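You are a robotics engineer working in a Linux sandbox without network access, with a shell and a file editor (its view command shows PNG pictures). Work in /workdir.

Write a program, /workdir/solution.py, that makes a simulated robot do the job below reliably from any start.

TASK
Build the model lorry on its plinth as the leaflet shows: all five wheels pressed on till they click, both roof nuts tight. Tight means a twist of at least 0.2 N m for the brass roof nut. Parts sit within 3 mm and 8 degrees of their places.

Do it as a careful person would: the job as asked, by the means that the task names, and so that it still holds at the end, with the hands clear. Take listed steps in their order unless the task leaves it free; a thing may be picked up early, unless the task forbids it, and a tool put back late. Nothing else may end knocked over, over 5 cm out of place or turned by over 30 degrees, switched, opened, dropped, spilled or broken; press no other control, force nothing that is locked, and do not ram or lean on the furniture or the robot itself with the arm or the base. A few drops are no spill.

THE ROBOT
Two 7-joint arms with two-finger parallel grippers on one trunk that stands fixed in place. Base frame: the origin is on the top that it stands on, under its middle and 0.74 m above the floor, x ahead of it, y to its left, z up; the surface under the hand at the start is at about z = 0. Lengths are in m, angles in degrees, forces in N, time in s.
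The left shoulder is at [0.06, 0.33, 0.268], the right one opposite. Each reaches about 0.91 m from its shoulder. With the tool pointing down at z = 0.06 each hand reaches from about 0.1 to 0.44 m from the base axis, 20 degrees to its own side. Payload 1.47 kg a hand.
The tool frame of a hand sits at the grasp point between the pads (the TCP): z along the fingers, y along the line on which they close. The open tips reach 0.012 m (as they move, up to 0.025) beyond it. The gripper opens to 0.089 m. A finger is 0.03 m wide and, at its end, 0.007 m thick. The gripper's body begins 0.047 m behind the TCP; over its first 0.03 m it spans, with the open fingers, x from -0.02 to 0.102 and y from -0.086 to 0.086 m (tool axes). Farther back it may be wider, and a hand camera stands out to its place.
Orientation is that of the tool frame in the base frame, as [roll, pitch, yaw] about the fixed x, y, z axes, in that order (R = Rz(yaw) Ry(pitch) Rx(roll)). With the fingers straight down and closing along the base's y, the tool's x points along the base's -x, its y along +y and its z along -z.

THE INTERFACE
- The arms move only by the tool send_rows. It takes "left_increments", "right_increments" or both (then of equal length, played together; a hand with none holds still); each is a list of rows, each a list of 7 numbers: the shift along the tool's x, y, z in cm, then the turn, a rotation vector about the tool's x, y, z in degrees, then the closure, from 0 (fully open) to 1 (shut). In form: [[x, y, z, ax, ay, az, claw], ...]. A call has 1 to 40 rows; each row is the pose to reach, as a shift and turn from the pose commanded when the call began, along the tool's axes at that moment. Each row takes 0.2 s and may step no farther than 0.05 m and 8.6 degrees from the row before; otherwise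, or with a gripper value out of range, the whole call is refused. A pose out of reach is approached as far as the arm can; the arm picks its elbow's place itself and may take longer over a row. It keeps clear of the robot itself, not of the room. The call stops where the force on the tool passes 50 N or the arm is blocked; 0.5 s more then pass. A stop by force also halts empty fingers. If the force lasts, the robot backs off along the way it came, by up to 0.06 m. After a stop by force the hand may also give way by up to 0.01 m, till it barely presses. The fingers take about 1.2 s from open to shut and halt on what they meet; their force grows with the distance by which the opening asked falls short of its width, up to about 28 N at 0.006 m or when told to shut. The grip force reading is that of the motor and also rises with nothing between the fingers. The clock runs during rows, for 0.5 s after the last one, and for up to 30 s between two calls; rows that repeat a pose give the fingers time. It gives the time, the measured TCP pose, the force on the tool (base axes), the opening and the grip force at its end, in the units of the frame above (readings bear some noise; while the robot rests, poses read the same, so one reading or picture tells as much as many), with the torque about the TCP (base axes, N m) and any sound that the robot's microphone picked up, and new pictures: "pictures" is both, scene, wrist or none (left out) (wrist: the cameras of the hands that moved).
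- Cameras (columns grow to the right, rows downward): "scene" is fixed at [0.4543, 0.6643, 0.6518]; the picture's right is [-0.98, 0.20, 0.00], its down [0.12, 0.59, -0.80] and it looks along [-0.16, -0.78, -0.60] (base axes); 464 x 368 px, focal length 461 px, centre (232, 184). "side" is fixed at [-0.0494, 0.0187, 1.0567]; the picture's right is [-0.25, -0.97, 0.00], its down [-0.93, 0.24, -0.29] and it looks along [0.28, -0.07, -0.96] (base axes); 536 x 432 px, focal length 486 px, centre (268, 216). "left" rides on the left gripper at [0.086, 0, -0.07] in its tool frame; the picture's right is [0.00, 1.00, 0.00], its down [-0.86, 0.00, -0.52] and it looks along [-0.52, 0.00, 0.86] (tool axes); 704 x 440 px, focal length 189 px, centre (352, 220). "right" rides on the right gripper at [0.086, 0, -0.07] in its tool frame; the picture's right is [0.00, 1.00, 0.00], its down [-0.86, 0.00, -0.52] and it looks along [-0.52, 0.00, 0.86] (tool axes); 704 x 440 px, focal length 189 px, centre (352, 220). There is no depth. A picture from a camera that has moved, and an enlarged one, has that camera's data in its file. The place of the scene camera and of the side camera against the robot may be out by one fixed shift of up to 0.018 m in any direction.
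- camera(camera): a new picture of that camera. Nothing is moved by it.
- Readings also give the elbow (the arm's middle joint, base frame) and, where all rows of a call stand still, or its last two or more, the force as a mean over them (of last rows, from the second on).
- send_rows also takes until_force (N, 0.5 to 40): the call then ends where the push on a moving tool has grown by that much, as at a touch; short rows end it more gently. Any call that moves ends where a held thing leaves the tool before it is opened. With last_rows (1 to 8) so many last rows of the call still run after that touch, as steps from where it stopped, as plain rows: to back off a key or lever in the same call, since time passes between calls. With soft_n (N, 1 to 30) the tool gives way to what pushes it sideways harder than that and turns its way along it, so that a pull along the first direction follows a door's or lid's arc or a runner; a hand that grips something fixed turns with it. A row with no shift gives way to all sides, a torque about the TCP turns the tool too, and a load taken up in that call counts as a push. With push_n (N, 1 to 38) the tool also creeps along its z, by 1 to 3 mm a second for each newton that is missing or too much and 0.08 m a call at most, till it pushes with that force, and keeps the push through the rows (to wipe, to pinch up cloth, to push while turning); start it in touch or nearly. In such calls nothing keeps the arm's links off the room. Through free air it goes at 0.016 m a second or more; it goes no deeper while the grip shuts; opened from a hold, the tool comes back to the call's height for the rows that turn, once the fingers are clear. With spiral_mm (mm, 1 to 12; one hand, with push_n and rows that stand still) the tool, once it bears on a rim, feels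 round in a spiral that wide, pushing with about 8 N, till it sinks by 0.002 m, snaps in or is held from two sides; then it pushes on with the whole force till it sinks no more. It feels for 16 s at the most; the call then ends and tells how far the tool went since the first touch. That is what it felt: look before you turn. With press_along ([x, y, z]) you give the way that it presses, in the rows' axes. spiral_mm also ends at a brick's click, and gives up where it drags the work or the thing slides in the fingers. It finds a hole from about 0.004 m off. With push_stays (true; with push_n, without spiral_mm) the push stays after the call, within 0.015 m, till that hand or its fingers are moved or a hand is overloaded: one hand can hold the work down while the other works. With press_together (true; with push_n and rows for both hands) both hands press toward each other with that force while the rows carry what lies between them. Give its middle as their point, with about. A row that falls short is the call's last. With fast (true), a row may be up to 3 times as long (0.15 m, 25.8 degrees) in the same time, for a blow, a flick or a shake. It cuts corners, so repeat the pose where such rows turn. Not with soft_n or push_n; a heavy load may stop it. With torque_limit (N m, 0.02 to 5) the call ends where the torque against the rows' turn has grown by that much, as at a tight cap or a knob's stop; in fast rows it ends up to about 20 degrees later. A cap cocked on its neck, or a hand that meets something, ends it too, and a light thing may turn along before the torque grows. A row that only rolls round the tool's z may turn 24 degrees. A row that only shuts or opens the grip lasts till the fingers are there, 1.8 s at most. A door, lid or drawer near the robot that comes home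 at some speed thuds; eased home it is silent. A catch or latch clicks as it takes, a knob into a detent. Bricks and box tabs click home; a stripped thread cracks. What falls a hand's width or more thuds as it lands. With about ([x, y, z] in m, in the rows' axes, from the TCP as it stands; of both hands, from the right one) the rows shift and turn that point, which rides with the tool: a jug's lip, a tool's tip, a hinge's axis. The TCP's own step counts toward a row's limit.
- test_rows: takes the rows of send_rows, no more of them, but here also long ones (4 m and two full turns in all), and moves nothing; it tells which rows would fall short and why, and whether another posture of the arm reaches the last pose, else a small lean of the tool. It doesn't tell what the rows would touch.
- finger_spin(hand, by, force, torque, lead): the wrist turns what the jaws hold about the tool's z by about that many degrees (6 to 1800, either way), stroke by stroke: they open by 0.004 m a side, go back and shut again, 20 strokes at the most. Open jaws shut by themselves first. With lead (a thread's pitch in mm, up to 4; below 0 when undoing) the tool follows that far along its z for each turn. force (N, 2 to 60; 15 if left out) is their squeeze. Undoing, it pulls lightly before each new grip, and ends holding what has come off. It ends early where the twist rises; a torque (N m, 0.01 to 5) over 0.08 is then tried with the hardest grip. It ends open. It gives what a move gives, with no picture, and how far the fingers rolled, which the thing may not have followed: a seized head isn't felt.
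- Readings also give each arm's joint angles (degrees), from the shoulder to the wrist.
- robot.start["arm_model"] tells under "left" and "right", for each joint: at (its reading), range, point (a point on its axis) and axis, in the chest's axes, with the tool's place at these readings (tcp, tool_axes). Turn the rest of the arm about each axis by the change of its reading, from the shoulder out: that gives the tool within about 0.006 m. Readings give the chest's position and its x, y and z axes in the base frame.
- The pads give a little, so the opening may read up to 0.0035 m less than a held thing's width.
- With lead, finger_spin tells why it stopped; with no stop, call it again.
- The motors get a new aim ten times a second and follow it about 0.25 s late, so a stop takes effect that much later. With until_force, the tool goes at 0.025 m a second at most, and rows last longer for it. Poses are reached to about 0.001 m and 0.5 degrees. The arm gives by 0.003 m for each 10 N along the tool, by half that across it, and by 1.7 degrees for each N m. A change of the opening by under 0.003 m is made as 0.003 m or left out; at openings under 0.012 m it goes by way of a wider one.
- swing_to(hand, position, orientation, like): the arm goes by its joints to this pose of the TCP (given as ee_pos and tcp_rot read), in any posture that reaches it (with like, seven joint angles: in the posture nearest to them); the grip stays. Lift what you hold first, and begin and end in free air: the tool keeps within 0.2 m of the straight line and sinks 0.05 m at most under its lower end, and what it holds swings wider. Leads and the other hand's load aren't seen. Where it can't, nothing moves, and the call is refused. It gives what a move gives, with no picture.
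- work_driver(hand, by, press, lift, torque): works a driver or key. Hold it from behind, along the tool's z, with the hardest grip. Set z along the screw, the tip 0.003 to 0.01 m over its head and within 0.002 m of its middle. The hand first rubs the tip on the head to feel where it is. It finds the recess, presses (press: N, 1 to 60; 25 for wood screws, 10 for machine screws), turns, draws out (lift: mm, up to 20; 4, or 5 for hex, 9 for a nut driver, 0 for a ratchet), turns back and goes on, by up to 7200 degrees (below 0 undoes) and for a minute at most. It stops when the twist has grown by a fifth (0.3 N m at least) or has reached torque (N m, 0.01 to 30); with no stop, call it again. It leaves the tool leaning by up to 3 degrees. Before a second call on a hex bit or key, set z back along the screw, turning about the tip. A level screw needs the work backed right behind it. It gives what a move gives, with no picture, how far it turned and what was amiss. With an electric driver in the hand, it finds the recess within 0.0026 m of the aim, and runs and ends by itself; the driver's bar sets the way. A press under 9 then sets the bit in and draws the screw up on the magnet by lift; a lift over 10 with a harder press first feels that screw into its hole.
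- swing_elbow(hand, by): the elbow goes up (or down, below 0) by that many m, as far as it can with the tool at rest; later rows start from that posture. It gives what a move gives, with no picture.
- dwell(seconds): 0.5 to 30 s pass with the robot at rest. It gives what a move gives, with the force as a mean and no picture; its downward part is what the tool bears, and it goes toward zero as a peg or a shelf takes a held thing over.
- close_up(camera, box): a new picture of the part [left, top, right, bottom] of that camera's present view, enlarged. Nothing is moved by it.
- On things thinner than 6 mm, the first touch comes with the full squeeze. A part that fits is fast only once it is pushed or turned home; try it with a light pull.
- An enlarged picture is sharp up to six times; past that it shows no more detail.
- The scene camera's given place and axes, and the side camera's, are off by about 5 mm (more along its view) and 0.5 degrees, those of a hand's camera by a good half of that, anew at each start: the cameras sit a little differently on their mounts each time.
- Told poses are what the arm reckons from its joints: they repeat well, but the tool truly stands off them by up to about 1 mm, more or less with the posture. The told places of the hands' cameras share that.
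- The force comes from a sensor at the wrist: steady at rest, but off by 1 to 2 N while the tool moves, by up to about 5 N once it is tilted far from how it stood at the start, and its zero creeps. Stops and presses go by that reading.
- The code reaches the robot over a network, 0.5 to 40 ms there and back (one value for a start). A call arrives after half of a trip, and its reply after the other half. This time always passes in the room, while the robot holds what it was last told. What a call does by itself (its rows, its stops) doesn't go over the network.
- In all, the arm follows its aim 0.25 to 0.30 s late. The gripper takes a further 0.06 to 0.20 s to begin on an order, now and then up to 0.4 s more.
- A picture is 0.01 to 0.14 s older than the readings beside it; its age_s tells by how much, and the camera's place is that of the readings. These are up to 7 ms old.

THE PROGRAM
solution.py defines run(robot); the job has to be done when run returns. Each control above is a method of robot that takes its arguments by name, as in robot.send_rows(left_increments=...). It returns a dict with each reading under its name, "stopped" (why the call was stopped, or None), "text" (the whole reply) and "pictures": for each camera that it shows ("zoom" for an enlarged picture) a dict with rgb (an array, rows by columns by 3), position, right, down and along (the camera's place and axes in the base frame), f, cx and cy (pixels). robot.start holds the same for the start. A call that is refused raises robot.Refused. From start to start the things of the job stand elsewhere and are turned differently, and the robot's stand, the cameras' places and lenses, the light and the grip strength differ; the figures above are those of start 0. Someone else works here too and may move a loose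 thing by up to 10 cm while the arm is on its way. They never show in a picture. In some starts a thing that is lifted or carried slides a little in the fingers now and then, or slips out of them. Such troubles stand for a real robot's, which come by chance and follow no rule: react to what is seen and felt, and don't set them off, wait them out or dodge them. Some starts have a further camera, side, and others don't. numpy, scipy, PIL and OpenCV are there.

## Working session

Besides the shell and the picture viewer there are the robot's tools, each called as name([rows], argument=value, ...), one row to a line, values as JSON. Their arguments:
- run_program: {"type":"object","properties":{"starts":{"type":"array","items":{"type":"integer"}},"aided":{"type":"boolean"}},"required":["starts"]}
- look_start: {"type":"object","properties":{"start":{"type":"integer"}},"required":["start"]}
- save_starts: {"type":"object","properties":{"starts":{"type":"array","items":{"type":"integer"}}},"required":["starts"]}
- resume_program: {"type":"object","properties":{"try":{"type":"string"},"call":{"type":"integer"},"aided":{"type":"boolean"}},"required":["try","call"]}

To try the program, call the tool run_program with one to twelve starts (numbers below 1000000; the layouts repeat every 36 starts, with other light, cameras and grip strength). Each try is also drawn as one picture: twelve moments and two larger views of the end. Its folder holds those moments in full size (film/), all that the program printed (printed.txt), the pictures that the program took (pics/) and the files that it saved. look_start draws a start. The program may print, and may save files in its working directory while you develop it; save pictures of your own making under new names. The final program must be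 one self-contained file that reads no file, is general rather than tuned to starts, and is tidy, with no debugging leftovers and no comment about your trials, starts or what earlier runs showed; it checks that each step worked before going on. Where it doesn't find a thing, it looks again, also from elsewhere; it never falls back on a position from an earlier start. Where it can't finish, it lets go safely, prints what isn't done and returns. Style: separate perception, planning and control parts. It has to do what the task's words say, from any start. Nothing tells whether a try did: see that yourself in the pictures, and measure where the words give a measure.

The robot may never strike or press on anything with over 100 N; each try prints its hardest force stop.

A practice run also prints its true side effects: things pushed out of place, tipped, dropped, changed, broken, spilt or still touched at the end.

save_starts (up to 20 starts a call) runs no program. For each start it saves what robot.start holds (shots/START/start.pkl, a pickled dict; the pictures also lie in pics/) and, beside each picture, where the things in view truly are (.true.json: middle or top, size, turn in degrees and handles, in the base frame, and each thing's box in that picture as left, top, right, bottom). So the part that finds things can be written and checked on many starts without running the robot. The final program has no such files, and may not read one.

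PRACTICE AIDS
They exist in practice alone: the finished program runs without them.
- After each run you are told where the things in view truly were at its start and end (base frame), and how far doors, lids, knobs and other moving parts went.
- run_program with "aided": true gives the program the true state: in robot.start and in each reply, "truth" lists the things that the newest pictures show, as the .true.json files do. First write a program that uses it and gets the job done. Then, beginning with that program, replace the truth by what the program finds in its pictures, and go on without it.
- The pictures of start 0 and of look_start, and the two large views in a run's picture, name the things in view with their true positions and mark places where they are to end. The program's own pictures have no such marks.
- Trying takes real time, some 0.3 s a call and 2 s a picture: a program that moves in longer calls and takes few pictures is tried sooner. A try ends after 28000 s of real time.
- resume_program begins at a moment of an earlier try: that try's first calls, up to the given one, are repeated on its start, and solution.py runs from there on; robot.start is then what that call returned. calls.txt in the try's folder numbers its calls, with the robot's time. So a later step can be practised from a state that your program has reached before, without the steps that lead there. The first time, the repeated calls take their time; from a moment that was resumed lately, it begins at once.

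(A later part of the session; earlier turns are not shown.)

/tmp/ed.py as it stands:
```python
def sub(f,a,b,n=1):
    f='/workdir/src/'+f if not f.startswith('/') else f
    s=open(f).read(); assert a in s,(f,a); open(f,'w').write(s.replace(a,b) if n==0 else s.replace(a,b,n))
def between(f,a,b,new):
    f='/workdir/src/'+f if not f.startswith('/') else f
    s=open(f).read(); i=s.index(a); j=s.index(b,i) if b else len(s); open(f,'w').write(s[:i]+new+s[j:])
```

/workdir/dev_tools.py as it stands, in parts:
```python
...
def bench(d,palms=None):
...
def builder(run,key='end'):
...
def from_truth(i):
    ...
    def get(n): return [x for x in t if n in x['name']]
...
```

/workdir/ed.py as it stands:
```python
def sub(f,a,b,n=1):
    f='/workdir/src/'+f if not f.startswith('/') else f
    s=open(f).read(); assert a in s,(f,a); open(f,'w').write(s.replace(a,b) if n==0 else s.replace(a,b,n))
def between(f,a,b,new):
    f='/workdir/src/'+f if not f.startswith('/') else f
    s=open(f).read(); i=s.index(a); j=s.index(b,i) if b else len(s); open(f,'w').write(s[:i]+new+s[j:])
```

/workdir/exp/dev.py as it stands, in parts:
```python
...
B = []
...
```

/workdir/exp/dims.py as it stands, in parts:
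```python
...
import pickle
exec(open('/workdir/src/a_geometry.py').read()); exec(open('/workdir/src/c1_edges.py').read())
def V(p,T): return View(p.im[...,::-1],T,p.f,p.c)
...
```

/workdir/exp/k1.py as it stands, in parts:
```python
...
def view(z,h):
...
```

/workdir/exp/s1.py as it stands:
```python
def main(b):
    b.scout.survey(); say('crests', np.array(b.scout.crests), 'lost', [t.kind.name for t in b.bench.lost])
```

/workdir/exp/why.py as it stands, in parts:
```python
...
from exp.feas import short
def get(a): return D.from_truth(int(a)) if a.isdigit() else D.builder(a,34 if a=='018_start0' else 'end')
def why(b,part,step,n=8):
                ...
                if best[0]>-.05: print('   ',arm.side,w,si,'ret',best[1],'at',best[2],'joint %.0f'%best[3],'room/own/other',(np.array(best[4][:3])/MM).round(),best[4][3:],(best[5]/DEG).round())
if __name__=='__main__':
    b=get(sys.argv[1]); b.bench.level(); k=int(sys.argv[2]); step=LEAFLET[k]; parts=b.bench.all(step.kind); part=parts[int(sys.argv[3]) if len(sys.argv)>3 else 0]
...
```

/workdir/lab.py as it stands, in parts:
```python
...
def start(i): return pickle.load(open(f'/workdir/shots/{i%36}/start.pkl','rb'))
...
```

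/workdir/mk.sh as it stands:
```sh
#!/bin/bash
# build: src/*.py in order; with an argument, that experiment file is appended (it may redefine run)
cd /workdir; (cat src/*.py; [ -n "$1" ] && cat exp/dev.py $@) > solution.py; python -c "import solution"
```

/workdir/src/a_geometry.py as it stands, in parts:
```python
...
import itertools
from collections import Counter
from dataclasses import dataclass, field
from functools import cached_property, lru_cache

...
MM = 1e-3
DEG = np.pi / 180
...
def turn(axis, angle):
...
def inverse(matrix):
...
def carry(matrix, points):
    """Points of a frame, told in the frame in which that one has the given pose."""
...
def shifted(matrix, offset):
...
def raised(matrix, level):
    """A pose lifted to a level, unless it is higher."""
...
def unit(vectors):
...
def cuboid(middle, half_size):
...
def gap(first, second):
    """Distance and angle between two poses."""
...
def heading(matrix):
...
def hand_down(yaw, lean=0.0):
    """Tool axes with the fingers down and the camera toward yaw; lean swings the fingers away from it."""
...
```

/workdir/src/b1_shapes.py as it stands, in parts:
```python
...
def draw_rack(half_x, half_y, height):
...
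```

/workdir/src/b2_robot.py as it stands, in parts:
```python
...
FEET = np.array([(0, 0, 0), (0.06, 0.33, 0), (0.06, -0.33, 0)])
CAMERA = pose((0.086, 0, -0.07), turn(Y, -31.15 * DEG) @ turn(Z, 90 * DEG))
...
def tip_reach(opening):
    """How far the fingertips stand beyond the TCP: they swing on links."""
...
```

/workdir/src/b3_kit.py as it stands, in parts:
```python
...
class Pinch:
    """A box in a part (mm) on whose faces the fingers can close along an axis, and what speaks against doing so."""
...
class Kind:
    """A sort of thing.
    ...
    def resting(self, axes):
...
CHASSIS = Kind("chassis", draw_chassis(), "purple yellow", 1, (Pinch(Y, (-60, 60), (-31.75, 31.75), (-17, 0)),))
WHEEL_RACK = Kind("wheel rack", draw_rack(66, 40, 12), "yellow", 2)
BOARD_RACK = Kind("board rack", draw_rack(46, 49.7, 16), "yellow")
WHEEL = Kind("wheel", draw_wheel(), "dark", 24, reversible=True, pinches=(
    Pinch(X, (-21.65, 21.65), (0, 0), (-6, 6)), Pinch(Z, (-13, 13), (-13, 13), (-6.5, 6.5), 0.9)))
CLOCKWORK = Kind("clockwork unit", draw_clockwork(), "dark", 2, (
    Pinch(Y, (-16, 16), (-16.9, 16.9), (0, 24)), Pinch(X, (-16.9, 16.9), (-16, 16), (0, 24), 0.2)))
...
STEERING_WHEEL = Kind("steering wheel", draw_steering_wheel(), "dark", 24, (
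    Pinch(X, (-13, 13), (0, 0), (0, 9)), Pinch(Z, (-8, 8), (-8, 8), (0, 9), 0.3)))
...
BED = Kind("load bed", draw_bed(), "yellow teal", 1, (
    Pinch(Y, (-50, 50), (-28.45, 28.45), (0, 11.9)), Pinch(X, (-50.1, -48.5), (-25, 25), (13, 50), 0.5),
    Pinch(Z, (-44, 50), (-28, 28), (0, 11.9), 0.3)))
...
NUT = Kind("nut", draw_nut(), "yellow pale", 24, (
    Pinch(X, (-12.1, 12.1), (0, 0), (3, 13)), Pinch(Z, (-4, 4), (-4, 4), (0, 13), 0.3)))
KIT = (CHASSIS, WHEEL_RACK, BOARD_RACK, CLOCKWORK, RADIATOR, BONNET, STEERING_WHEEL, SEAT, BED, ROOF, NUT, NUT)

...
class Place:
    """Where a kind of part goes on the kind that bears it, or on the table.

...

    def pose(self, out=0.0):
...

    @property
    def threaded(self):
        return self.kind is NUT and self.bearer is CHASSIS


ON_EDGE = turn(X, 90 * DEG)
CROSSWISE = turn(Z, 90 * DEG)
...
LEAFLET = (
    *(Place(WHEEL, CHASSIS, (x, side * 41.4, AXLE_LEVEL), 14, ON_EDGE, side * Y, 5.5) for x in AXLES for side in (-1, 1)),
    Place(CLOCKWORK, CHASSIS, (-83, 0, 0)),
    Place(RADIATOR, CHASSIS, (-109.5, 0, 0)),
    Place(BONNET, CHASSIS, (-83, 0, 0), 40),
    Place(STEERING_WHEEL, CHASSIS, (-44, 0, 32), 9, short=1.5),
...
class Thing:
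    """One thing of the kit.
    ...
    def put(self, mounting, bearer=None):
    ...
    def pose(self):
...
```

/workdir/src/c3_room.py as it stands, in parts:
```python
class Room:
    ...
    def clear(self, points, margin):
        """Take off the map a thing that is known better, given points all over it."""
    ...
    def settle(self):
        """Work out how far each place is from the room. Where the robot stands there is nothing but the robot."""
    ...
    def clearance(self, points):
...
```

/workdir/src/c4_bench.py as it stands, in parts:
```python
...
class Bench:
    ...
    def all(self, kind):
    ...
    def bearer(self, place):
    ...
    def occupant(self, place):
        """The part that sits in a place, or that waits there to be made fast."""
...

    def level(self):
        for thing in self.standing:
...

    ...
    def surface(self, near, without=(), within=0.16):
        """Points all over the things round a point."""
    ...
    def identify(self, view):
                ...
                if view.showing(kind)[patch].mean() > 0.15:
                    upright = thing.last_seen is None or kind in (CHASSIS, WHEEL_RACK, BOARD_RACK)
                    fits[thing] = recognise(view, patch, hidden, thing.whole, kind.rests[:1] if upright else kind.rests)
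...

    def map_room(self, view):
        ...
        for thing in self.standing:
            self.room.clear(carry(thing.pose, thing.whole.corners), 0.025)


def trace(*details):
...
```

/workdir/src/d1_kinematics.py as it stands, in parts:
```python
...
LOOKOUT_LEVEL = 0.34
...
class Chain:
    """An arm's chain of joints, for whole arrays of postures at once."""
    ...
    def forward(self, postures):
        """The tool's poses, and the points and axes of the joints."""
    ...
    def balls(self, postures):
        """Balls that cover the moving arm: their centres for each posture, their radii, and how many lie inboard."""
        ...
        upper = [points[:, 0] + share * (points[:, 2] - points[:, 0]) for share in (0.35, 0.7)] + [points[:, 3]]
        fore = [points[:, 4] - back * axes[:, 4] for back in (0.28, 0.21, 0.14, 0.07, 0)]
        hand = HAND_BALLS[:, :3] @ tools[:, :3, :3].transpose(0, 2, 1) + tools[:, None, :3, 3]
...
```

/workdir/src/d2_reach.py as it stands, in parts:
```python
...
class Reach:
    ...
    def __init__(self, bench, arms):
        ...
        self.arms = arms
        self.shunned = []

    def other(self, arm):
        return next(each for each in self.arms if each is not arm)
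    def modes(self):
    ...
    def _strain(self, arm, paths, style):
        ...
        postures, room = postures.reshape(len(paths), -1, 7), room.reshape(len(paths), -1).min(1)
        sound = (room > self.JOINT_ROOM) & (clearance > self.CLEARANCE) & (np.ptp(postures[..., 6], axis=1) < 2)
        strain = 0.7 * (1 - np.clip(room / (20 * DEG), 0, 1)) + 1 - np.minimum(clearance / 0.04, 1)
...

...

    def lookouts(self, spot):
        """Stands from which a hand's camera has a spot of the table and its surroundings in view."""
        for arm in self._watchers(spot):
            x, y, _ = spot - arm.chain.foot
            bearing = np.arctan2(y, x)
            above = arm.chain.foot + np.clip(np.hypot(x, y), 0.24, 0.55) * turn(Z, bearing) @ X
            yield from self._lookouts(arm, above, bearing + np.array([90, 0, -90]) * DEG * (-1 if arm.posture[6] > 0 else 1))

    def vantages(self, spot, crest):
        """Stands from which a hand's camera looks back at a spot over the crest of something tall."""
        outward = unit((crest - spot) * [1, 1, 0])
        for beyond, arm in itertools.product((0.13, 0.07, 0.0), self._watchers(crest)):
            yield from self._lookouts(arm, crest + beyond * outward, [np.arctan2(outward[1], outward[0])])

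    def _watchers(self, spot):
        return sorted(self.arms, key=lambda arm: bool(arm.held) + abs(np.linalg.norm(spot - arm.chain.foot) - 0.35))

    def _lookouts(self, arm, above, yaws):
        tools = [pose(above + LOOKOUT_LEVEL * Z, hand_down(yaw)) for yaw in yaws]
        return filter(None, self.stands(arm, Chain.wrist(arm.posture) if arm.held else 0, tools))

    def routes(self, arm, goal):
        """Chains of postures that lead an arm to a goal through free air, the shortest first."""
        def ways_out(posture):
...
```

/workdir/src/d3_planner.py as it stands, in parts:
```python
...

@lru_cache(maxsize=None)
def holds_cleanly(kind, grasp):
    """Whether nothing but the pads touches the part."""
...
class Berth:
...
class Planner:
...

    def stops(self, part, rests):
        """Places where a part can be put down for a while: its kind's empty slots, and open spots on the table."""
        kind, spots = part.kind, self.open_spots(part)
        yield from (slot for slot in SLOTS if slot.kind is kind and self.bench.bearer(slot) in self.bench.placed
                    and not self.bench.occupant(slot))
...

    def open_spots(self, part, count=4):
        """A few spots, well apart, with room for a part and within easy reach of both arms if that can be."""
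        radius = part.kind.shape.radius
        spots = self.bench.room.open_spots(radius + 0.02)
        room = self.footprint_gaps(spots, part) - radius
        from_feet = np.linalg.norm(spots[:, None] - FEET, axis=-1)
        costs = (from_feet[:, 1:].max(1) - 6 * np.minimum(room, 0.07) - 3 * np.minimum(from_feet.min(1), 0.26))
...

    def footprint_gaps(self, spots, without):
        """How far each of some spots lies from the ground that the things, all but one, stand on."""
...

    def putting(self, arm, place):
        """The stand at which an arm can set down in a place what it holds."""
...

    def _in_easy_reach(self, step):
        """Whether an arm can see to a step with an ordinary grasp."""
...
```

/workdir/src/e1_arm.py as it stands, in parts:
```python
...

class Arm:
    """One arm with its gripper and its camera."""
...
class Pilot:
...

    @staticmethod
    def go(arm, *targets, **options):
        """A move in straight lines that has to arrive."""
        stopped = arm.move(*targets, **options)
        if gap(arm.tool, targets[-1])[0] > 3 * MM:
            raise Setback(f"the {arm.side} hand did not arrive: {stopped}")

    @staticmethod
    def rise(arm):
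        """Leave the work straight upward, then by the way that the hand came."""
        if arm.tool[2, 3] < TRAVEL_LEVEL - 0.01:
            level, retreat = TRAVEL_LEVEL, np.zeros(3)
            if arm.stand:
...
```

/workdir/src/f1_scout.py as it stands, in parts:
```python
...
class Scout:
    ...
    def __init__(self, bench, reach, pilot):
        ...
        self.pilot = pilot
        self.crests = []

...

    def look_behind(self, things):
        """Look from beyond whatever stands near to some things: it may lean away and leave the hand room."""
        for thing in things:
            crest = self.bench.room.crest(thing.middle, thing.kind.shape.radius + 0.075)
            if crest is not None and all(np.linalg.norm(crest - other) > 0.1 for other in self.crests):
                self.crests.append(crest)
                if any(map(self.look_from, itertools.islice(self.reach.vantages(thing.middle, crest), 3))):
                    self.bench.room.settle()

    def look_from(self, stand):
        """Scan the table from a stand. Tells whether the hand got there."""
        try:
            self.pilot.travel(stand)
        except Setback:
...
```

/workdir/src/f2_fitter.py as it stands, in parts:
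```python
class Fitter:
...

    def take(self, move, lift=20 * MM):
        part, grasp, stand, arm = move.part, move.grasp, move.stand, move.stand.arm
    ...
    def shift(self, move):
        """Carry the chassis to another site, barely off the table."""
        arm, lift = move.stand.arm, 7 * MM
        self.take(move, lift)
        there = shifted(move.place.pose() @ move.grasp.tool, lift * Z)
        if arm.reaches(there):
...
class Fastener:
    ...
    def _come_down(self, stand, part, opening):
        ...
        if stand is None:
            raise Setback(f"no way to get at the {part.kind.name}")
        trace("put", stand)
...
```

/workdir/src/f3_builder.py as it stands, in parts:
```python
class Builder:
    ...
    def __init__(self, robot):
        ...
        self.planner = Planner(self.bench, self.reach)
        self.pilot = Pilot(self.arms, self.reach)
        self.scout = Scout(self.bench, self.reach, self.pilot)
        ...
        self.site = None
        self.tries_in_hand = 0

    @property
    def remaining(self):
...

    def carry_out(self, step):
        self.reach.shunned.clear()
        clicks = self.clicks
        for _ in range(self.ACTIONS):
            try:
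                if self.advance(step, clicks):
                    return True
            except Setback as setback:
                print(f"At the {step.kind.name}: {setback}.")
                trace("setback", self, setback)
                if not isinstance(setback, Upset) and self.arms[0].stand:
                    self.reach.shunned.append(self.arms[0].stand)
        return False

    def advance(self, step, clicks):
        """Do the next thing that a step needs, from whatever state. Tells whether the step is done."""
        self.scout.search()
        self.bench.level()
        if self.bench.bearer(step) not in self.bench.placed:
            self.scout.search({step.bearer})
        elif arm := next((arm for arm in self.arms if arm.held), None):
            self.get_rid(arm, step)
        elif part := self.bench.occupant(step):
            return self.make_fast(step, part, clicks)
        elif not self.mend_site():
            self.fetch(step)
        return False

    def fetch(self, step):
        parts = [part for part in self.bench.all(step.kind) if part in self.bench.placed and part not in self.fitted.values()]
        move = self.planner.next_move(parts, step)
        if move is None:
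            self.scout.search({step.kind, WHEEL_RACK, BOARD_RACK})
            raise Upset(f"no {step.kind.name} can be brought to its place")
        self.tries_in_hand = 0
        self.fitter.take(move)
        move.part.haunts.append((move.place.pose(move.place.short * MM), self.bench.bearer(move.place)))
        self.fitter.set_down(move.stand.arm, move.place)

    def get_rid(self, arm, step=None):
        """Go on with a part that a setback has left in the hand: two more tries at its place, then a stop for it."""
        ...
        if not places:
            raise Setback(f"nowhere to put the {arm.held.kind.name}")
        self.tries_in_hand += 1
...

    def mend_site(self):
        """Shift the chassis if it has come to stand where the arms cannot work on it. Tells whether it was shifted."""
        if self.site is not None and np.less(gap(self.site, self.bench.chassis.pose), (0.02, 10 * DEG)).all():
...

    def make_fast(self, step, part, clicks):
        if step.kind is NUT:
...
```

View /workdir/v/m.png

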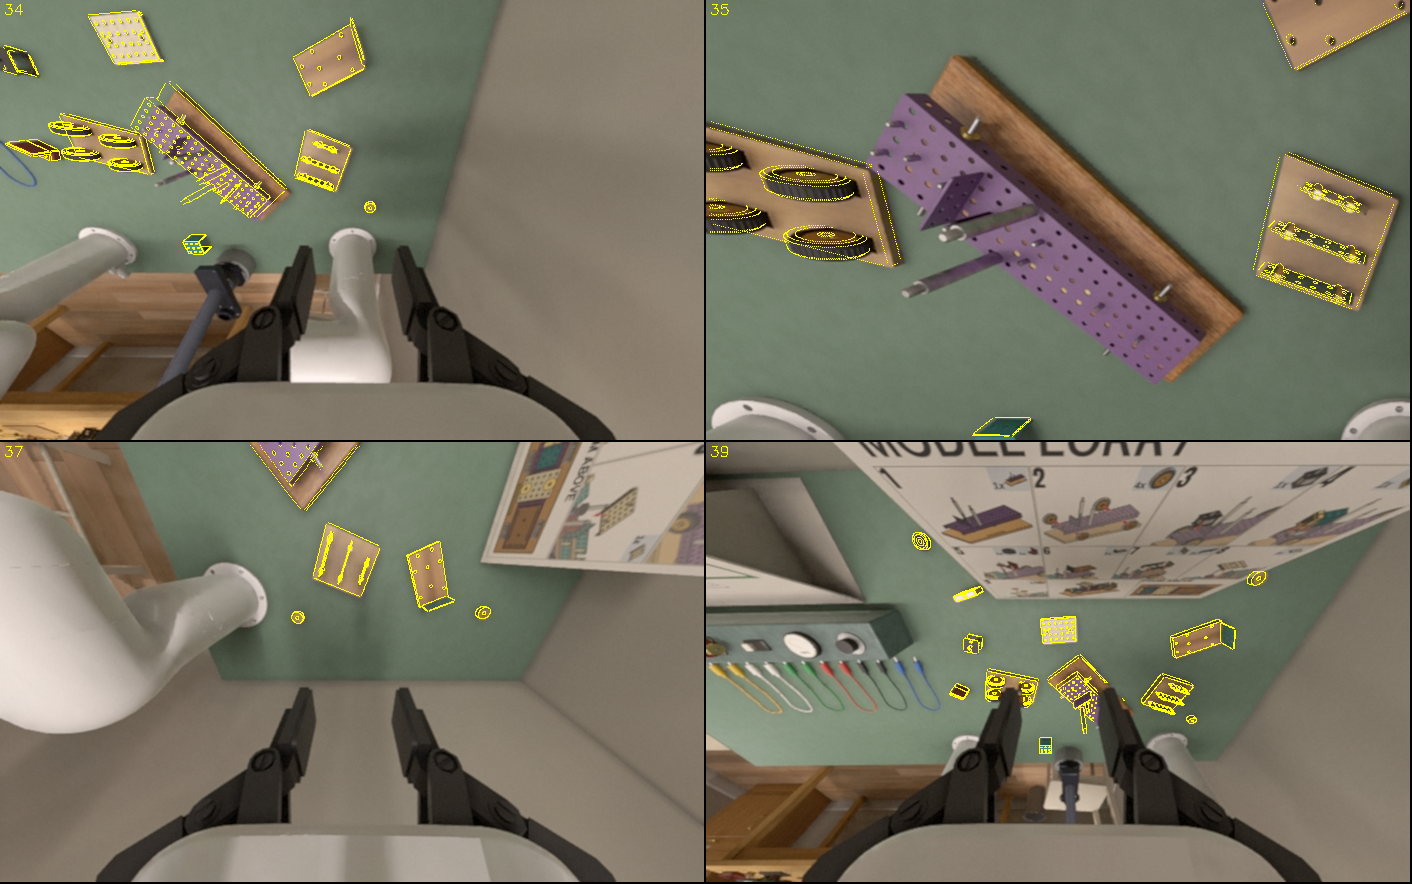

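```bash
cd /workdir && cat > exp/t.py <<'EOF'
from exp.why import *
b=get('033_start12'); a=[x for x in b.arms if x.side=='left'][0]
q=np.array([[16.,8,0,126,-14,34,42]])*DEG
c,r,_=a.chain.balls(q); print(a.chain.forward(q)[0][0,:3,3]); print(np.c_[c[0],r,b.bench.room.clearance(c)[0]-r].round(3))
print(a.chain.forward(q)[1].round(3))
EOF
OMP_NUM_THREADS=1 python -m exp.t
```

```text
[0.5652 0.2041 0.1445]
[[ 0.074  0.326  0.369  0.07   0.334]
 [ 0.088  0.322  0.471  0.06   0.386]
 [ 0.149  0.304  0.551  0.08   0.365]
 [ 0.632  0.166  0.174  0.055 -0.043]
 [ 0.583  0.18   0.223  0.05   0.018]
 [ 0.535  0.194  0.271  0.045  0.076]
 [ 0.486  0.208  0.32   0.045  0.112]
 [ 0.438  0.222  0.368  0.05   0.129]
 [ 0.565  0.204  0.144  0.03   0.039]
 [ 0.549  0.239  0.169  0.022  0.088]
 [ 0.569  0.166  0.169  0.022  0.027]
 [ 0.534  0.256  0.207  0.022  0.079]
 [ 0.564  0.144  0.207  0.022  0.028]
 [ 0.543  0.221  0.223  0.038  0.082]
 [ 0.555  0.178  0.223  0.038  0.044]
 [ 0.508  0.188  0.232  0.028  0.096]
 [ 0.534  0.195  0.265  0.05   0.07 ]
 [ 0.52   0.192  0.318  0.045  0.103]
 [ 0.506  0.187  0.376  0.048  0.138]
 [ 0.627  0.221  0.244  0.027  0.046]]
[[[0.06  0.33  0.268]
  [0.06  0.33  0.268]
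  [0.099 0.319 0.558]
  [0.149 0.304 0.551]
  [0.438 0.222 0.368]
  [0.438 0.222 0.368]
  [0.528 0.194 0.289]]]
```

```bash
cd /workdir && python - <<'EOF'
from lab import *
for side in ('left','right'):
    c=Chain(start(0),side); print(side,(c.axes[4]@(c.points[3]-c.points[4])),np.linalg.norm(c.points[3]-c.points[4]))
from ed import *
sub('d1_kinematics.py','fore = [points[:, 4] - back * axes[:, 4] for back','fore = [points[:, 4] + back * axes[:, 4] for back')
EOF
./mk.sh; export OMP_NUM_THREADS=1; (timeout 550 python -m exp.feas 033_start{2,12,23} &  timeout 550 python -m exp.feas 033_start{15,24,9}; wait)
```

```text
left 0.34247964775588896 0.35115211803433566
right -0.3425125734515462 0.35116944627914315
033_start15 l15 l15 r r^(2.0) r60^>table(4.9) l l15 r45>table(3.8) l l l15(2.9) l30(2.1) l l15^ l60^>slot(6.3) l15^ l60>table(5.6) l15 l l 129s
033_start2 site 36s l15 [FAST] l [FAST] r15 [FAST] r15 [FAST] l l r45^>table(4.0) l l l>table(2.0) l15 r15 r30(2.2) [NO sideboard] [NO sideboard] [NO roof] r r15>table(3.3) r 130s
033_start12 r r l l l l lf l r r l l l l15 r30>table(2.7) r l45^>table(4.0) l 23s
033_start23 site 29s l l15 [FAST] r r15 [FAST] [NO clockwork unit] r l r l15 r15^(2.3) r15 r15 r15^ r15 r r15>table(3.0) r 64s
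033_start24 r15^ r30(2.9) r60^(4.6) [NO wheel] r l l l l r l l30^ l60^>slot(5.7) l30^ l l l30>table(3.3) l 90s
033_start9 site 81s [NO wheel] [FAST] l r21 [FAST] r15 r60(3.4) l15(2.0) [NO bonnet] l15(2.5) [FAST] l>table(4.0) r30(2.5) r30 r15 r30 r15 r15(2.3) [NO nut] [FAST] [NO nut] [FAST] 183s
```

```bash
cd /workdir && python - <<'EOF'
from ed import *
sub('d1_kinematics.py','''        fore = [points[:, 4] + back * axes[:, 4] for back in (0.28, 0.21, 0.14, 0.07, 0)]
''','''        backward = axes[:, 4] * np.sign(self.axes[4] @ (self.points[3] - self.points[4]))
        fore = [points[:, 4] + back * backward for back in (0.28, 0.21, 0.14, 0.07, 0)]
''')
EOF
./mk.sh; export OMP_NUM_THREADS=1; (timeout 550 python -m exp.feas 033_start{2,12,23} &  timeout 550 python -m exp.feas 033_start{15,24}; wait)
```

```text
033_start15 r r r r^ l60^>table(5.6) r r15 r15>table(3.5) r r r15(2.7) rf(2.3) l l15^ l60^>slot(6.3) l15^ l60>table(5.6) r l l 74s
033_start2 site 33s l15 [FAST] l r15 [FAST] r15 l l r45^>table(3.9) l l r r15 rf(2.2) r15f(3.0) r15f^(3.2) r r r 84s
033_start12 r r l l l l r l r r l l l l15 r l45^>table(4.0) l 17s
033_start23 l r r r [NO clockwork unit] r r r l15 rf r15 rf r30 r15 r r 28s
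033_start24 r^ r30(2.7) r60^(4.0) [NO wheel] r r r l l r l l30^ l60^>slot(5.7) l30^ l l l30>table(3.3) l 86s
```

```bash
cd /workdir && python - <<'EOF'
from ed import *
sub('a_geometry.py','from collections import Counter\n','from collections import Counter\nfrom contextlib import contextmanager\n')
sub('b3_kit.py','WHEEL_RACK = Kind("wheel rack", draw_rack(66, 40, 12), "yellow", 2)','WHEEL_RACK = Kind("wheel rack", draw_rack(66, 40, 12), "yellow", 2, (Pinch(Y, (-60, 60), (-40, 40), (0, 12)),))')
sub('b3_kit.py','KIT = (CHASSIS, WHEEL_RACK, BOARD_RACK, CLOCKWORK,','BASES = (CHASSIS, WHEEL_RACK, BOARD_RACK)\nKIT = (*BASES, CLOCKWORK,')
sub('b3_kit.py','''    @property
    def whole(self):''','''    @property
    def corners(self):
        return carry(self.pose, self.whole.corners)

    @property
    def whole(self):''')
sub('c4_bench.py','kind in (CHASSIS, WHEEL_RACK, BOARD_RACK)','kind in BASES')
sub('c4_bench.py','self.room.clear(carry(thing.pose, thing.whole.corners), 0.025)','self.room.clear(thing.corners, 0.025)')
sub('c4_bench.py','''    def level(self):''','''    @staticmethod
    @contextmanager
    def supposing(mountings):
        """Take some things to have other mountings for a while; with None, a thing is taken to be away."""
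        kept = {thing: thing.mounting for thing in mountings}
        for thing in kept:
            thing.mounting = mountings[thing]
        yield
        for thing in kept:
            thing.mounting = kept[thing]

    def level(self):''')

# ---- vantages
between('d2_reach.py','    def lookouts(self, spot):','    def routes(self','''    def lookouts(self, spot):
        """Stands from which a hand's camera has a spot of the table and its surroundings in view."""
        for arm in self._watchers(spot):
            x, y, _ = spot - arm.chain.foot
            bearing = np.arctan2(y, x)
            above = arm.chain.foot + np.clip(np.hypot(x, y), 0.24, 0.55) * turn(Z, bearing) @ X
            yaws = bearing + (-1 if arm.posture[6] > 0 else 1) * np.array([90, 0, -90]) * DEG
            yield from self._aloft(arm, [pose(above, hand_down(yaw)) for yaw in yaws])

    def vantages(self, spots, outward):
        """Stands with a hand's camera right above one of some spots, looking back against a direction."""
        yaws = np.arctan2(outward[1], outward[0]) + np.array([0, 70, -70]) * DEG
        for spot, arm in itertools.product(spots, self._watchers(spots[0])):
            yield from self._aloft(arm, [pose(spot, hand_down(yaw)) @ pose(-CAMERA[:3, 3]) for yaw in yaws])

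    def _watchers(self, spot):
        return sorted(self.arms, key=lambda arm: bool(arm.held) + abs(np.linalg.norm(spot - arm.chain.foot) - 0.35))

    def _aloft(self, arm, tools):
        wrist = Chain.wrist(arm.posture) if arm.held else 0
        return filter(None, self.stands(arm, wrist, [raised(tool, LOOKOUT_LEVEL) for tool in tools]))

''')
between('f1_scout.py','    def look_behind(self','    def look_from(self','''    def look_behind(self, things):
        """Look from above things that stand near something tall, then from beyond that: it may leave the hand room."""
        for thing, distances in itertools.product(things, ([0], [0.26, 0.2, 0.14])):
            crest = self.bench.room.crest(thing.middle, thing.kind.shape.radius + 0.075)
            if crest is not None:
                outward = unit((crest - thing.middle) * [1, 1, 0])
                spots = [thing.middle * [1, 1, 0] + distance * outward for distance in distances]
                if all(np.linalg.norm(spots[0] - other) > 0.08 for other in self.vantages):
                    self.vantages.append(spots[0])
                    any(map(self.look_from, itertools.islice(self.reach.vantages(spots, outward), 3)))
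                    self.bench.room.settle()

''')
sub('f1_scout.py','self.crests = []','self.vantages = []')

# ---- boldness
sub('d2_reach.py','''        self.shunned = []
''','''        self.shunned = []
        self.slack = 0.0
''')
sub('d2_reach.py','(clearance > self.CLEARANCE)','(clearance > self.CLEARANCE - self.slack)')

# ---- Planner: room making
sub('d3_planner.py','''    def stops(self, part, rests):
        """Places where a part can be put down for a while: its kind's empty slots, and open spots on the table."""
        kind, spots = part.kind, self.open_spots(part)
''','''    def stops(self, part, rests, reserved=()):
        """Places where a part can be put down for a while: its kind's empty slots, and open spots on the table."""
        kind, spots = part.kind, self.open_spots(part, reserved)
''')
sub('d3_planner.py','''    def open_spots(self, part, count=4):
        """A few spots, well apart, with room for a part and within easy reach of both arms if that can be."""''','''    def open_spots(self, part, reserved, count=4):
        """A few spots, well apart and off any reserved ground, with room for a part and easy for both arms to reach."""''')
sub('d3_planner.py','''        room = self.footprint_gaps(spots, part) - radius
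''','''        taken = [*reserved, *(footprint(thing.corners) for thing in self.bench.standing if thing is not part)]
        room = -np.array([max(cv2.pointPolygonTest(each, spot[:2], True) for each in taken) for spot in spots]) - radius
''')
between('d3_planner.py','    def footprint_gaps(self','    def putting(self','')
sub('d3_planner.py','''@lru_cache(maxsize=None)
def holds_cleanly''','''def footprint(points):
    return cv2.convexHull(points[:, :2].astype(np.float32))


@lru_cache(maxsize=None)
def holds_cleanly''')
between('d3_planner.py','    def _in_easy_reach(self',None,'''
class Arranger:
    """Plans the moves that make room for the arms: the chassis or a rack is shifted, or a part is put aside."""

    def __init__(self, bench, reach, planner):
        self.bench = bench
        self.reach = reach
        self.planner = planner

    def better_site(self, steps):
        """The next move toward having the chassis, shifted as little as will do, where the arms can see to some steps.

        None if it stands well as it is, or if no such site is near.
        """
        chassis, steps = self.bench.chassis, list(steps)
        if self._workable(steps):
            return None
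        span = np.arange(-5, 6) * 0.02
        for site, swept, blockers in self._sites(chassis, itertools.product(span, span, np.arange(-4, 5) * 15 * DEG)):
            away = dict.fromkeys(blockers)
            with self.bench.supposing({chassis: site, **away}):
                workable = self._workable(steps)
            with self.bench.supposing(away):
                slide = workable and self._sliding(chassis, site)
            if slide and (move := self._removal(blockers, swept) if blockers else slide):
                return move
        return None

    def _workable(self, steps):
        """Whether all of some steps are in easy reach. One that is not is put first, to be asked first next time."""
        hard = next((step for step in steps if not self._in_easy_reach(step)), None)
        steps.sort(key=lambda step: step is not hard)
        return hard is None

    def _in_easy_reach(self, step):
        on_bed = next(each for each in LEAFLET if each.kind is BED).pose() if step.bearer is BED else np.eye(4)
        where = on_bed @ step.pose()
        direct = Place(step.kind, CHASSIS, where[:3, 3] / MM, step.entry, where[:3, :3], step.way, step.short)
        if step.kind is WHEEL and not ((stand := self.planner.squeezing(step)) and stand.cost < 1.6):
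            return False
        berth = Berth(self.reach, Thing(step.kind), direct)
        ranked = list(itertools.islice(shortlist(berth), 6))
        grasps = [grasp for cost, grasp in ranked if cost < min(ranked[0][0] + 0.12, 1.0)]
        return any(stand.cost < 1.5 for _, arm, wrist in self.reach.modes() if not wrist
                   for stand in berth.stands(arm, wrist, grasps).values())

    def effort(self, part):
        """The least cost at which a hand can take a part where it lies."""
        berth = Berth(self.reach, part)
        grasps = [grasp for _, grasp in itertools.islice(shortlist(berth), 30)]
        return min((surcharge + grasp.flaw + stand.cost for surcharge, arm, wrist in self.reach.modes()
                    for grasp, stand in berth.stands(arm, wrist, grasps).items()), default=np.inf)

    def towing(self, rack):
        """A move that draws a rack a little aside, if that makes it much easier to take what it holds."""
        def hardest(site):
            with self.bench.supposing({rack: site}):
                return max(map(self.effort, rack.load), default=0)

        shifts = [(*(0.038 * turn(Z, bearing) @ X)[:2], yaw) for bearing in np.arange(8) * 45 * DEG
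                  for yaw in (0, 20 * DEG, -20 * DEG)]
        limit = min(hardest(rack.pose) - 0.8, 9)
        sites = [(hardest(site), site) for site, _, blockers in self._sites(rack, shifts) if limit > 1 and not blockers]
        moves = (self._sliding(rack, site) for cost, site in sorted(sites, key=lambda each: each[0]) if cost < limit)
        return next(filter(None, moves), None)

    def clearing(self, part):
        """A move that takes away a neighbour which keeps the hands from a part."""
        near = sorted((thing for thing in self.bench.standing if thing is not part and thing.kind not in BASES),
                      key=lambda thing: np.linalg.norm(thing.middle - part.middle))[:4]
        for count in range(1, 5) if self.effort(part) == np.inf else ():
            for group in itertools.combinations(near, count):
                with self.bench.supposing(dict.fromkeys(group)):
                    helps = self.effort(part) < np.inf
                if helps and (move := self._removal(group, footprint(cuboid(part.middle, 0.1)))):
                    return move
        return None

    def _removal(self, parts, reserved):
        """A move that puts one of some parts on an open spot, off some reserved ground."""
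        for part in parts:
            start = Berth(self.reach, part)
            for stop in itertools.islice(self.planner.stops(part, [part.kind.resting(part.pose[:3, :3])], [reserved]), 12):
                if move := self.planner.transfer(start, Berth(self.reach, part, stop)):
                    return move
        return None

    def _sites(self, thing, shifts):
        """Of some shifts and turns of a thing, those that only loose parts hinder, the least troublesome first.

        For each: the site, the ground that is swept on the way there, and those parts.
        """
        home, sole = thing.pose, thing.kind.shape.surface[::7]
        sole = sole[sole[:, 2] < sole[:, 2].min() + MM]
        others = {other: footprint(other.corners) for other in self.bench.standing if other is not thing}

        def room(site):
            spots = carry(site, sole)
            return min(np.linalg.norm(spots[:, None] - FEET, axis=-1).min() - 0.063, spots[:, 0].min() - 0.05,
                       self.bench.room.clearance(spots + 0.01 * Z).min())

        found = []
        for x, y, yaw in shifts:
            way = [pose(home[:3, 3] + [share * x, share * y, 0], turn(Z, share * yaw) @ home[:3, :3]) for share in (0, 0.5, 1)]
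            swept = footprint(np.vstack([carry(site, thing.kind.shape.corners) + offset
                                         for site, margin in zip(way, (0, 5, 12)) for offset in cuboid(0, margin * MM)]))
            blockers = [other for other, ground in others.items() if cv2.intersectConvexConvex(swept, ground)[0] > 0]
            if all(other.kind not in BASES for other in blockers) and min(map(room, way[1:])) > min(room(home), 0.012):
                found.append((np.hypot(np.hypot(x, y), 0.1 * yaw) + 0.04 * len(blockers), way[-1], swept, blockers))
        return [each[1:] for each in sorted(found, key=lambda each: each[0])]

    def _sliding(self, thing, site):
        """A move of the chassis or a rack that the hand can make without leaving the table."""
        place = Place(thing.kind, None, site[:3, 3] / MM, 0, site[:3, :3])
        start, goal = Berth(self.reach, thing), Berth(self.reach, thing, place)
        for _, grasp in itertools.islice(shortlist(start, goal), 12):
            for _, arm, wrist in self.reach.modes():
                here, there = (berth.stands(arm, wrist, [grasp]).get(grasp) for berth in (start, goal))
                if here and there and grasp.flaw < 0.5 and np.abs(here.above - there.above).max() < 100 * DEG:
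                    return Move(thing, grasp, here, place, here.cost + there.cost)
        return None
''')
# ---- Fitter / Builder
sub('f2_fitter.py','''    def take(self, move, lift=20 * MM):''','''    def bring(self, move):
        if move.part.kind in BASES:
            return self.shift(move)
        self.take(move)
        move.part.haunts.append((move.place.pose(move.place.short * MM), self.bench.bearer(move.place)))
        self.set_down(move.stand.arm, move.place)

    def take(self, move, lift=20 * MM):''')
sub('f2_fitter.py','''        """Carry the chassis to another site, barely off the table."""''','''        """Carry the chassis or a rack to another site, barely off the table."""''')
sub('f2_fitter.py','there = shifted(move.place.pose() @ move.grasp.tool, lift * Z)','there = self.carrying(arm, move.place, lift / MM)')
sub('f2_fitter.py','raise Setback(f"no way to get at','raise DeadEnd(f"no way to get at')
sub('e1_arm.py','''class Arm:''','''class DeadEnd(Setback):
    """No plan is to be found as things stand."""


class Arm:''')
sub('f3_builder.py','''        self.pilot = Pilot(''','''        self.arranger = Arranger(self.bench, self.reach, self.planner)
        self.pilot = Pilot(''')
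sub('f3_builder.py','''        self.tries_in_hand = 0

''','''        self.towed = False
        self.tries_in_hand = 0

''')
between('f3_builder.py','    def carry_out(self','    def get_rid(self','''    def carry_out(self, step):
        """Keep at a step till it is done, each time another way; at a dead end, with less room asked for the arms."""
        self.reach.shunned, self.reach.slack = [], 0.0
        clicks = self.clicks
        for _ in range(self.ACTIONS):
            try:
                if self.advance(step, clicks):
                    return True
            except Setback as setback:
                print(f"At the {step.kind.name}: {setback}.")
                trace("setback", self, setback)
                if isinstance(setback, DeadEnd):
                    self.site = None
                    self.reach.slack += 5 * MM
                elif not isinstance(setback, Upset) and self.arms[0].stand:
                    self.reach.shunned.append(self.arms[0].stand)
                if self.reach.slack > 16 * MM:
                    break
        return False

    def advance(self, step, clicks):
        """Do the next thing that a step needs, from whatever state. Tells whether the step is done."""
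        self.scout.search({step.kind, step.bearer, *BASES} if self.reach.slack else ())
        self.bench.level()
        if self.bench.bearer(step) not in self.bench.placed:
            raise DeadEnd(f"the {step.bearer.name} is not to be found")
        if arm := next((arm for arm in self.arms if arm.held), None):
            self.get_rid(arm, step)
        elif move := self.mend_site():
            self.perform(move)
        elif part := self.bench.occupant(step):
            return self.make_fast(step, part, clicks)
        else:
            self.perform(self.fetching(step))
        return False

    def perform(self, move):
        self.tries_in_hand = 0
        self.fitter.bring(move)

    def mend_site(self):
        """A move toward a better site for the chassis, if it has come to stand where the arms cannot work on it."""
        if self.site is not None and np.less(gap(self.site, self.bench.chassis.pose), (0.02, 10 * DEG)).all():
            return None
        move = self.arranger.better_site(self.remaining)
        self.site = None if move else self.bench.chassis.pose
        return move

    def fetching(self, step):
        """The next move toward having a part in a step's place. A rack is drawn aside once at most."""
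        parts = [part for part in self.bench.all(step.kind)
                 if part in self.bench.placed and part not in self.fitted.values()]
        move = self.planner.next_move(parts, step)
        rack = self.bench.all(WHEEL_RACK)[0]
        if (not move or move.cost > 2.2) and not self.towed and any(part.bearer is rack for part in parts):
            tow = self.arranger.towing(rack)
            move, self.towed = tow or move, bool(tow)
        move = move or next(filter(None, map(self.arranger.clearing, parts)), None)
        if move is None:
            raise DeadEnd(f"no {step.kind.name} can be brought to its place")
        return move

''')
between('f3_builder.py','    def mend_site(self):\n        """Shift','    def make_fast','')
sub('f3_builder.py','raise Setback(f"nowhere','raise DeadEnd(f"nowhere')
EOF
cat > exp/feas.py <<'EOF'
from lab import *
import dev_tools as D
def short(s): return s.arm.side[0]+('%.0f'%(np.arccos(min(1,-s.tool[2,2]))/DEG) if s.tool[2,2]>-.999 else '')+('f' if abs(s.above[4])>2 else '')+('^' if np.hypot(*(s.gate-s.tool)[:2,3])>.01 else '')
def check(b,tag,verbose=False):
    out=[]; t0=time.time(); B=b.bench; B.level()
    for step in b.remaining:
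        b.reach.slack=0
        for k in range(9):
            t1=time.time()
            try: m=b.mend_site() or b.fetching(step)
            except DeadEnd:
                b.reach.slack+=5*MM; out.append('[bolder]')
                if b.reach.slack<.016: continue
                out.append('[NO %s]'%step.kind.name); p=[t for t in B.all(step.kind) if t not in b.fitted.values()][0]; p.put(step.pose(),B.bearer(step)); b.fitted[step]=p; break
            if verbose: print('  ',m.part.kind.name,short(m.stand),'w %.1f'%(m.grasp.width/MM),'tip',(carry(m.grasp.tool,tip_reach(m.grasp.width)*Z)/MM).round(),'flaw %.2f cost %.2f'%(m.grasp.flaw,m.cost),'%.1fs'%(time.time()-t1))
            if m.part.kind in BASES:
                d=m.place.pose()[:3,3]-m.part.pose[:3,3]; out.append('SHIFT-%s(%.0f,%.0f,%.0f %s)'%(m.part.kind.name[:4],d[0]/MM,d[1]/MM,heading(m.place.pose()@inverse(m.part.pose))/DEG,short(m.stand)))
            else: out.append(('' if m.part.kind is step.kind else m.part.kind.name[:4].upper()+':')+short(m.stand)+('' if m.place is step else '>slot' if m.place.bearer else '>table')+('(%.1f)'%m.cost if m.cost>2 else ''))
            if time.time()-t1>25: out.append('<%.0fs>'%(time.time()-t1))
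            b.arms.sort(key=lambda a:a is not m.stand.arm); m.part.put(m.place.pose(),B.bearer(m.place))
            if m.place is step: b.fitted[step]=m.part; break
        f={WHEEL:b.planner.squeezing,STEERING_WHEEL:b.planner.pressing,NUT:b.planner.screwing}.get(step.kind)
        if f:
            s=f(step)
            if not s: out.append('[FAST]')
            elif s.cost>1.5 or 0<s.sweep<4: out.append('{%s %.1f %.0f}'%(short(s),s.cost,s.sweep/DEG))
    print(tag,' '.join(out),'%.0fs'%(time.time()-t0),flush=True)
if __name__=='__main__':
  for a in sys.argv[1:]:
    if a!='-v': check(D.from_truth(int(a)) if a.isdigit() else D.builder(a,34 if a=='018_start0' else 'end'),a,'-v' in sys.argv)
EOF
sed -i 's/say(.crests., np.array(b.scout.crests)/say("vantages", len(b.scout.vantages)/' exp/s1.py
./mk.sh; export OMP_NUM_THREADS=1; (timeout 570 python -m exp.feas 033_start{23,2} &  timeout 570 python -m exp.feas 033_start{24,9}; wait)
```

```text
033_start23 l r r r SEAT:l^>table l60^(2.4) l l r r rf r15 rf r30 r15 r r 38s
033_start24 r^ <26s> SHIFT-whee(27,-27,0 l15f^) <52s> r r^ l15f(4.3) r r r l l r l l30^ l60^>slot(5.7) l30^ l l l30>table(3.3) l 122s
033_start2 SEAT:r>table ROOF:r>table <26s> SHIFT-chas(40,20,0 r) l l15 r15 rf r r r45^>table(3.8) r r r r rf(2.2) r15f(3.0) r15f^(3.2) r r r 123s
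033_start9 [bolder] [bolder] [bolder] [bolder] [NO wheel] [FAST] l r21(2.0) [FAST] r15 r60(3.4) l15(2.0) [bolder] [bolder] r60(4.2) l15(2.7) [FAST] r30 r30 r15 r30 r15 r15(2.1) [bolder] [bolder] [bolder] [bolder] [NO nut] [FAST] [bolder] [bolder] r(4.2) {r 3.0 135} 401s
```

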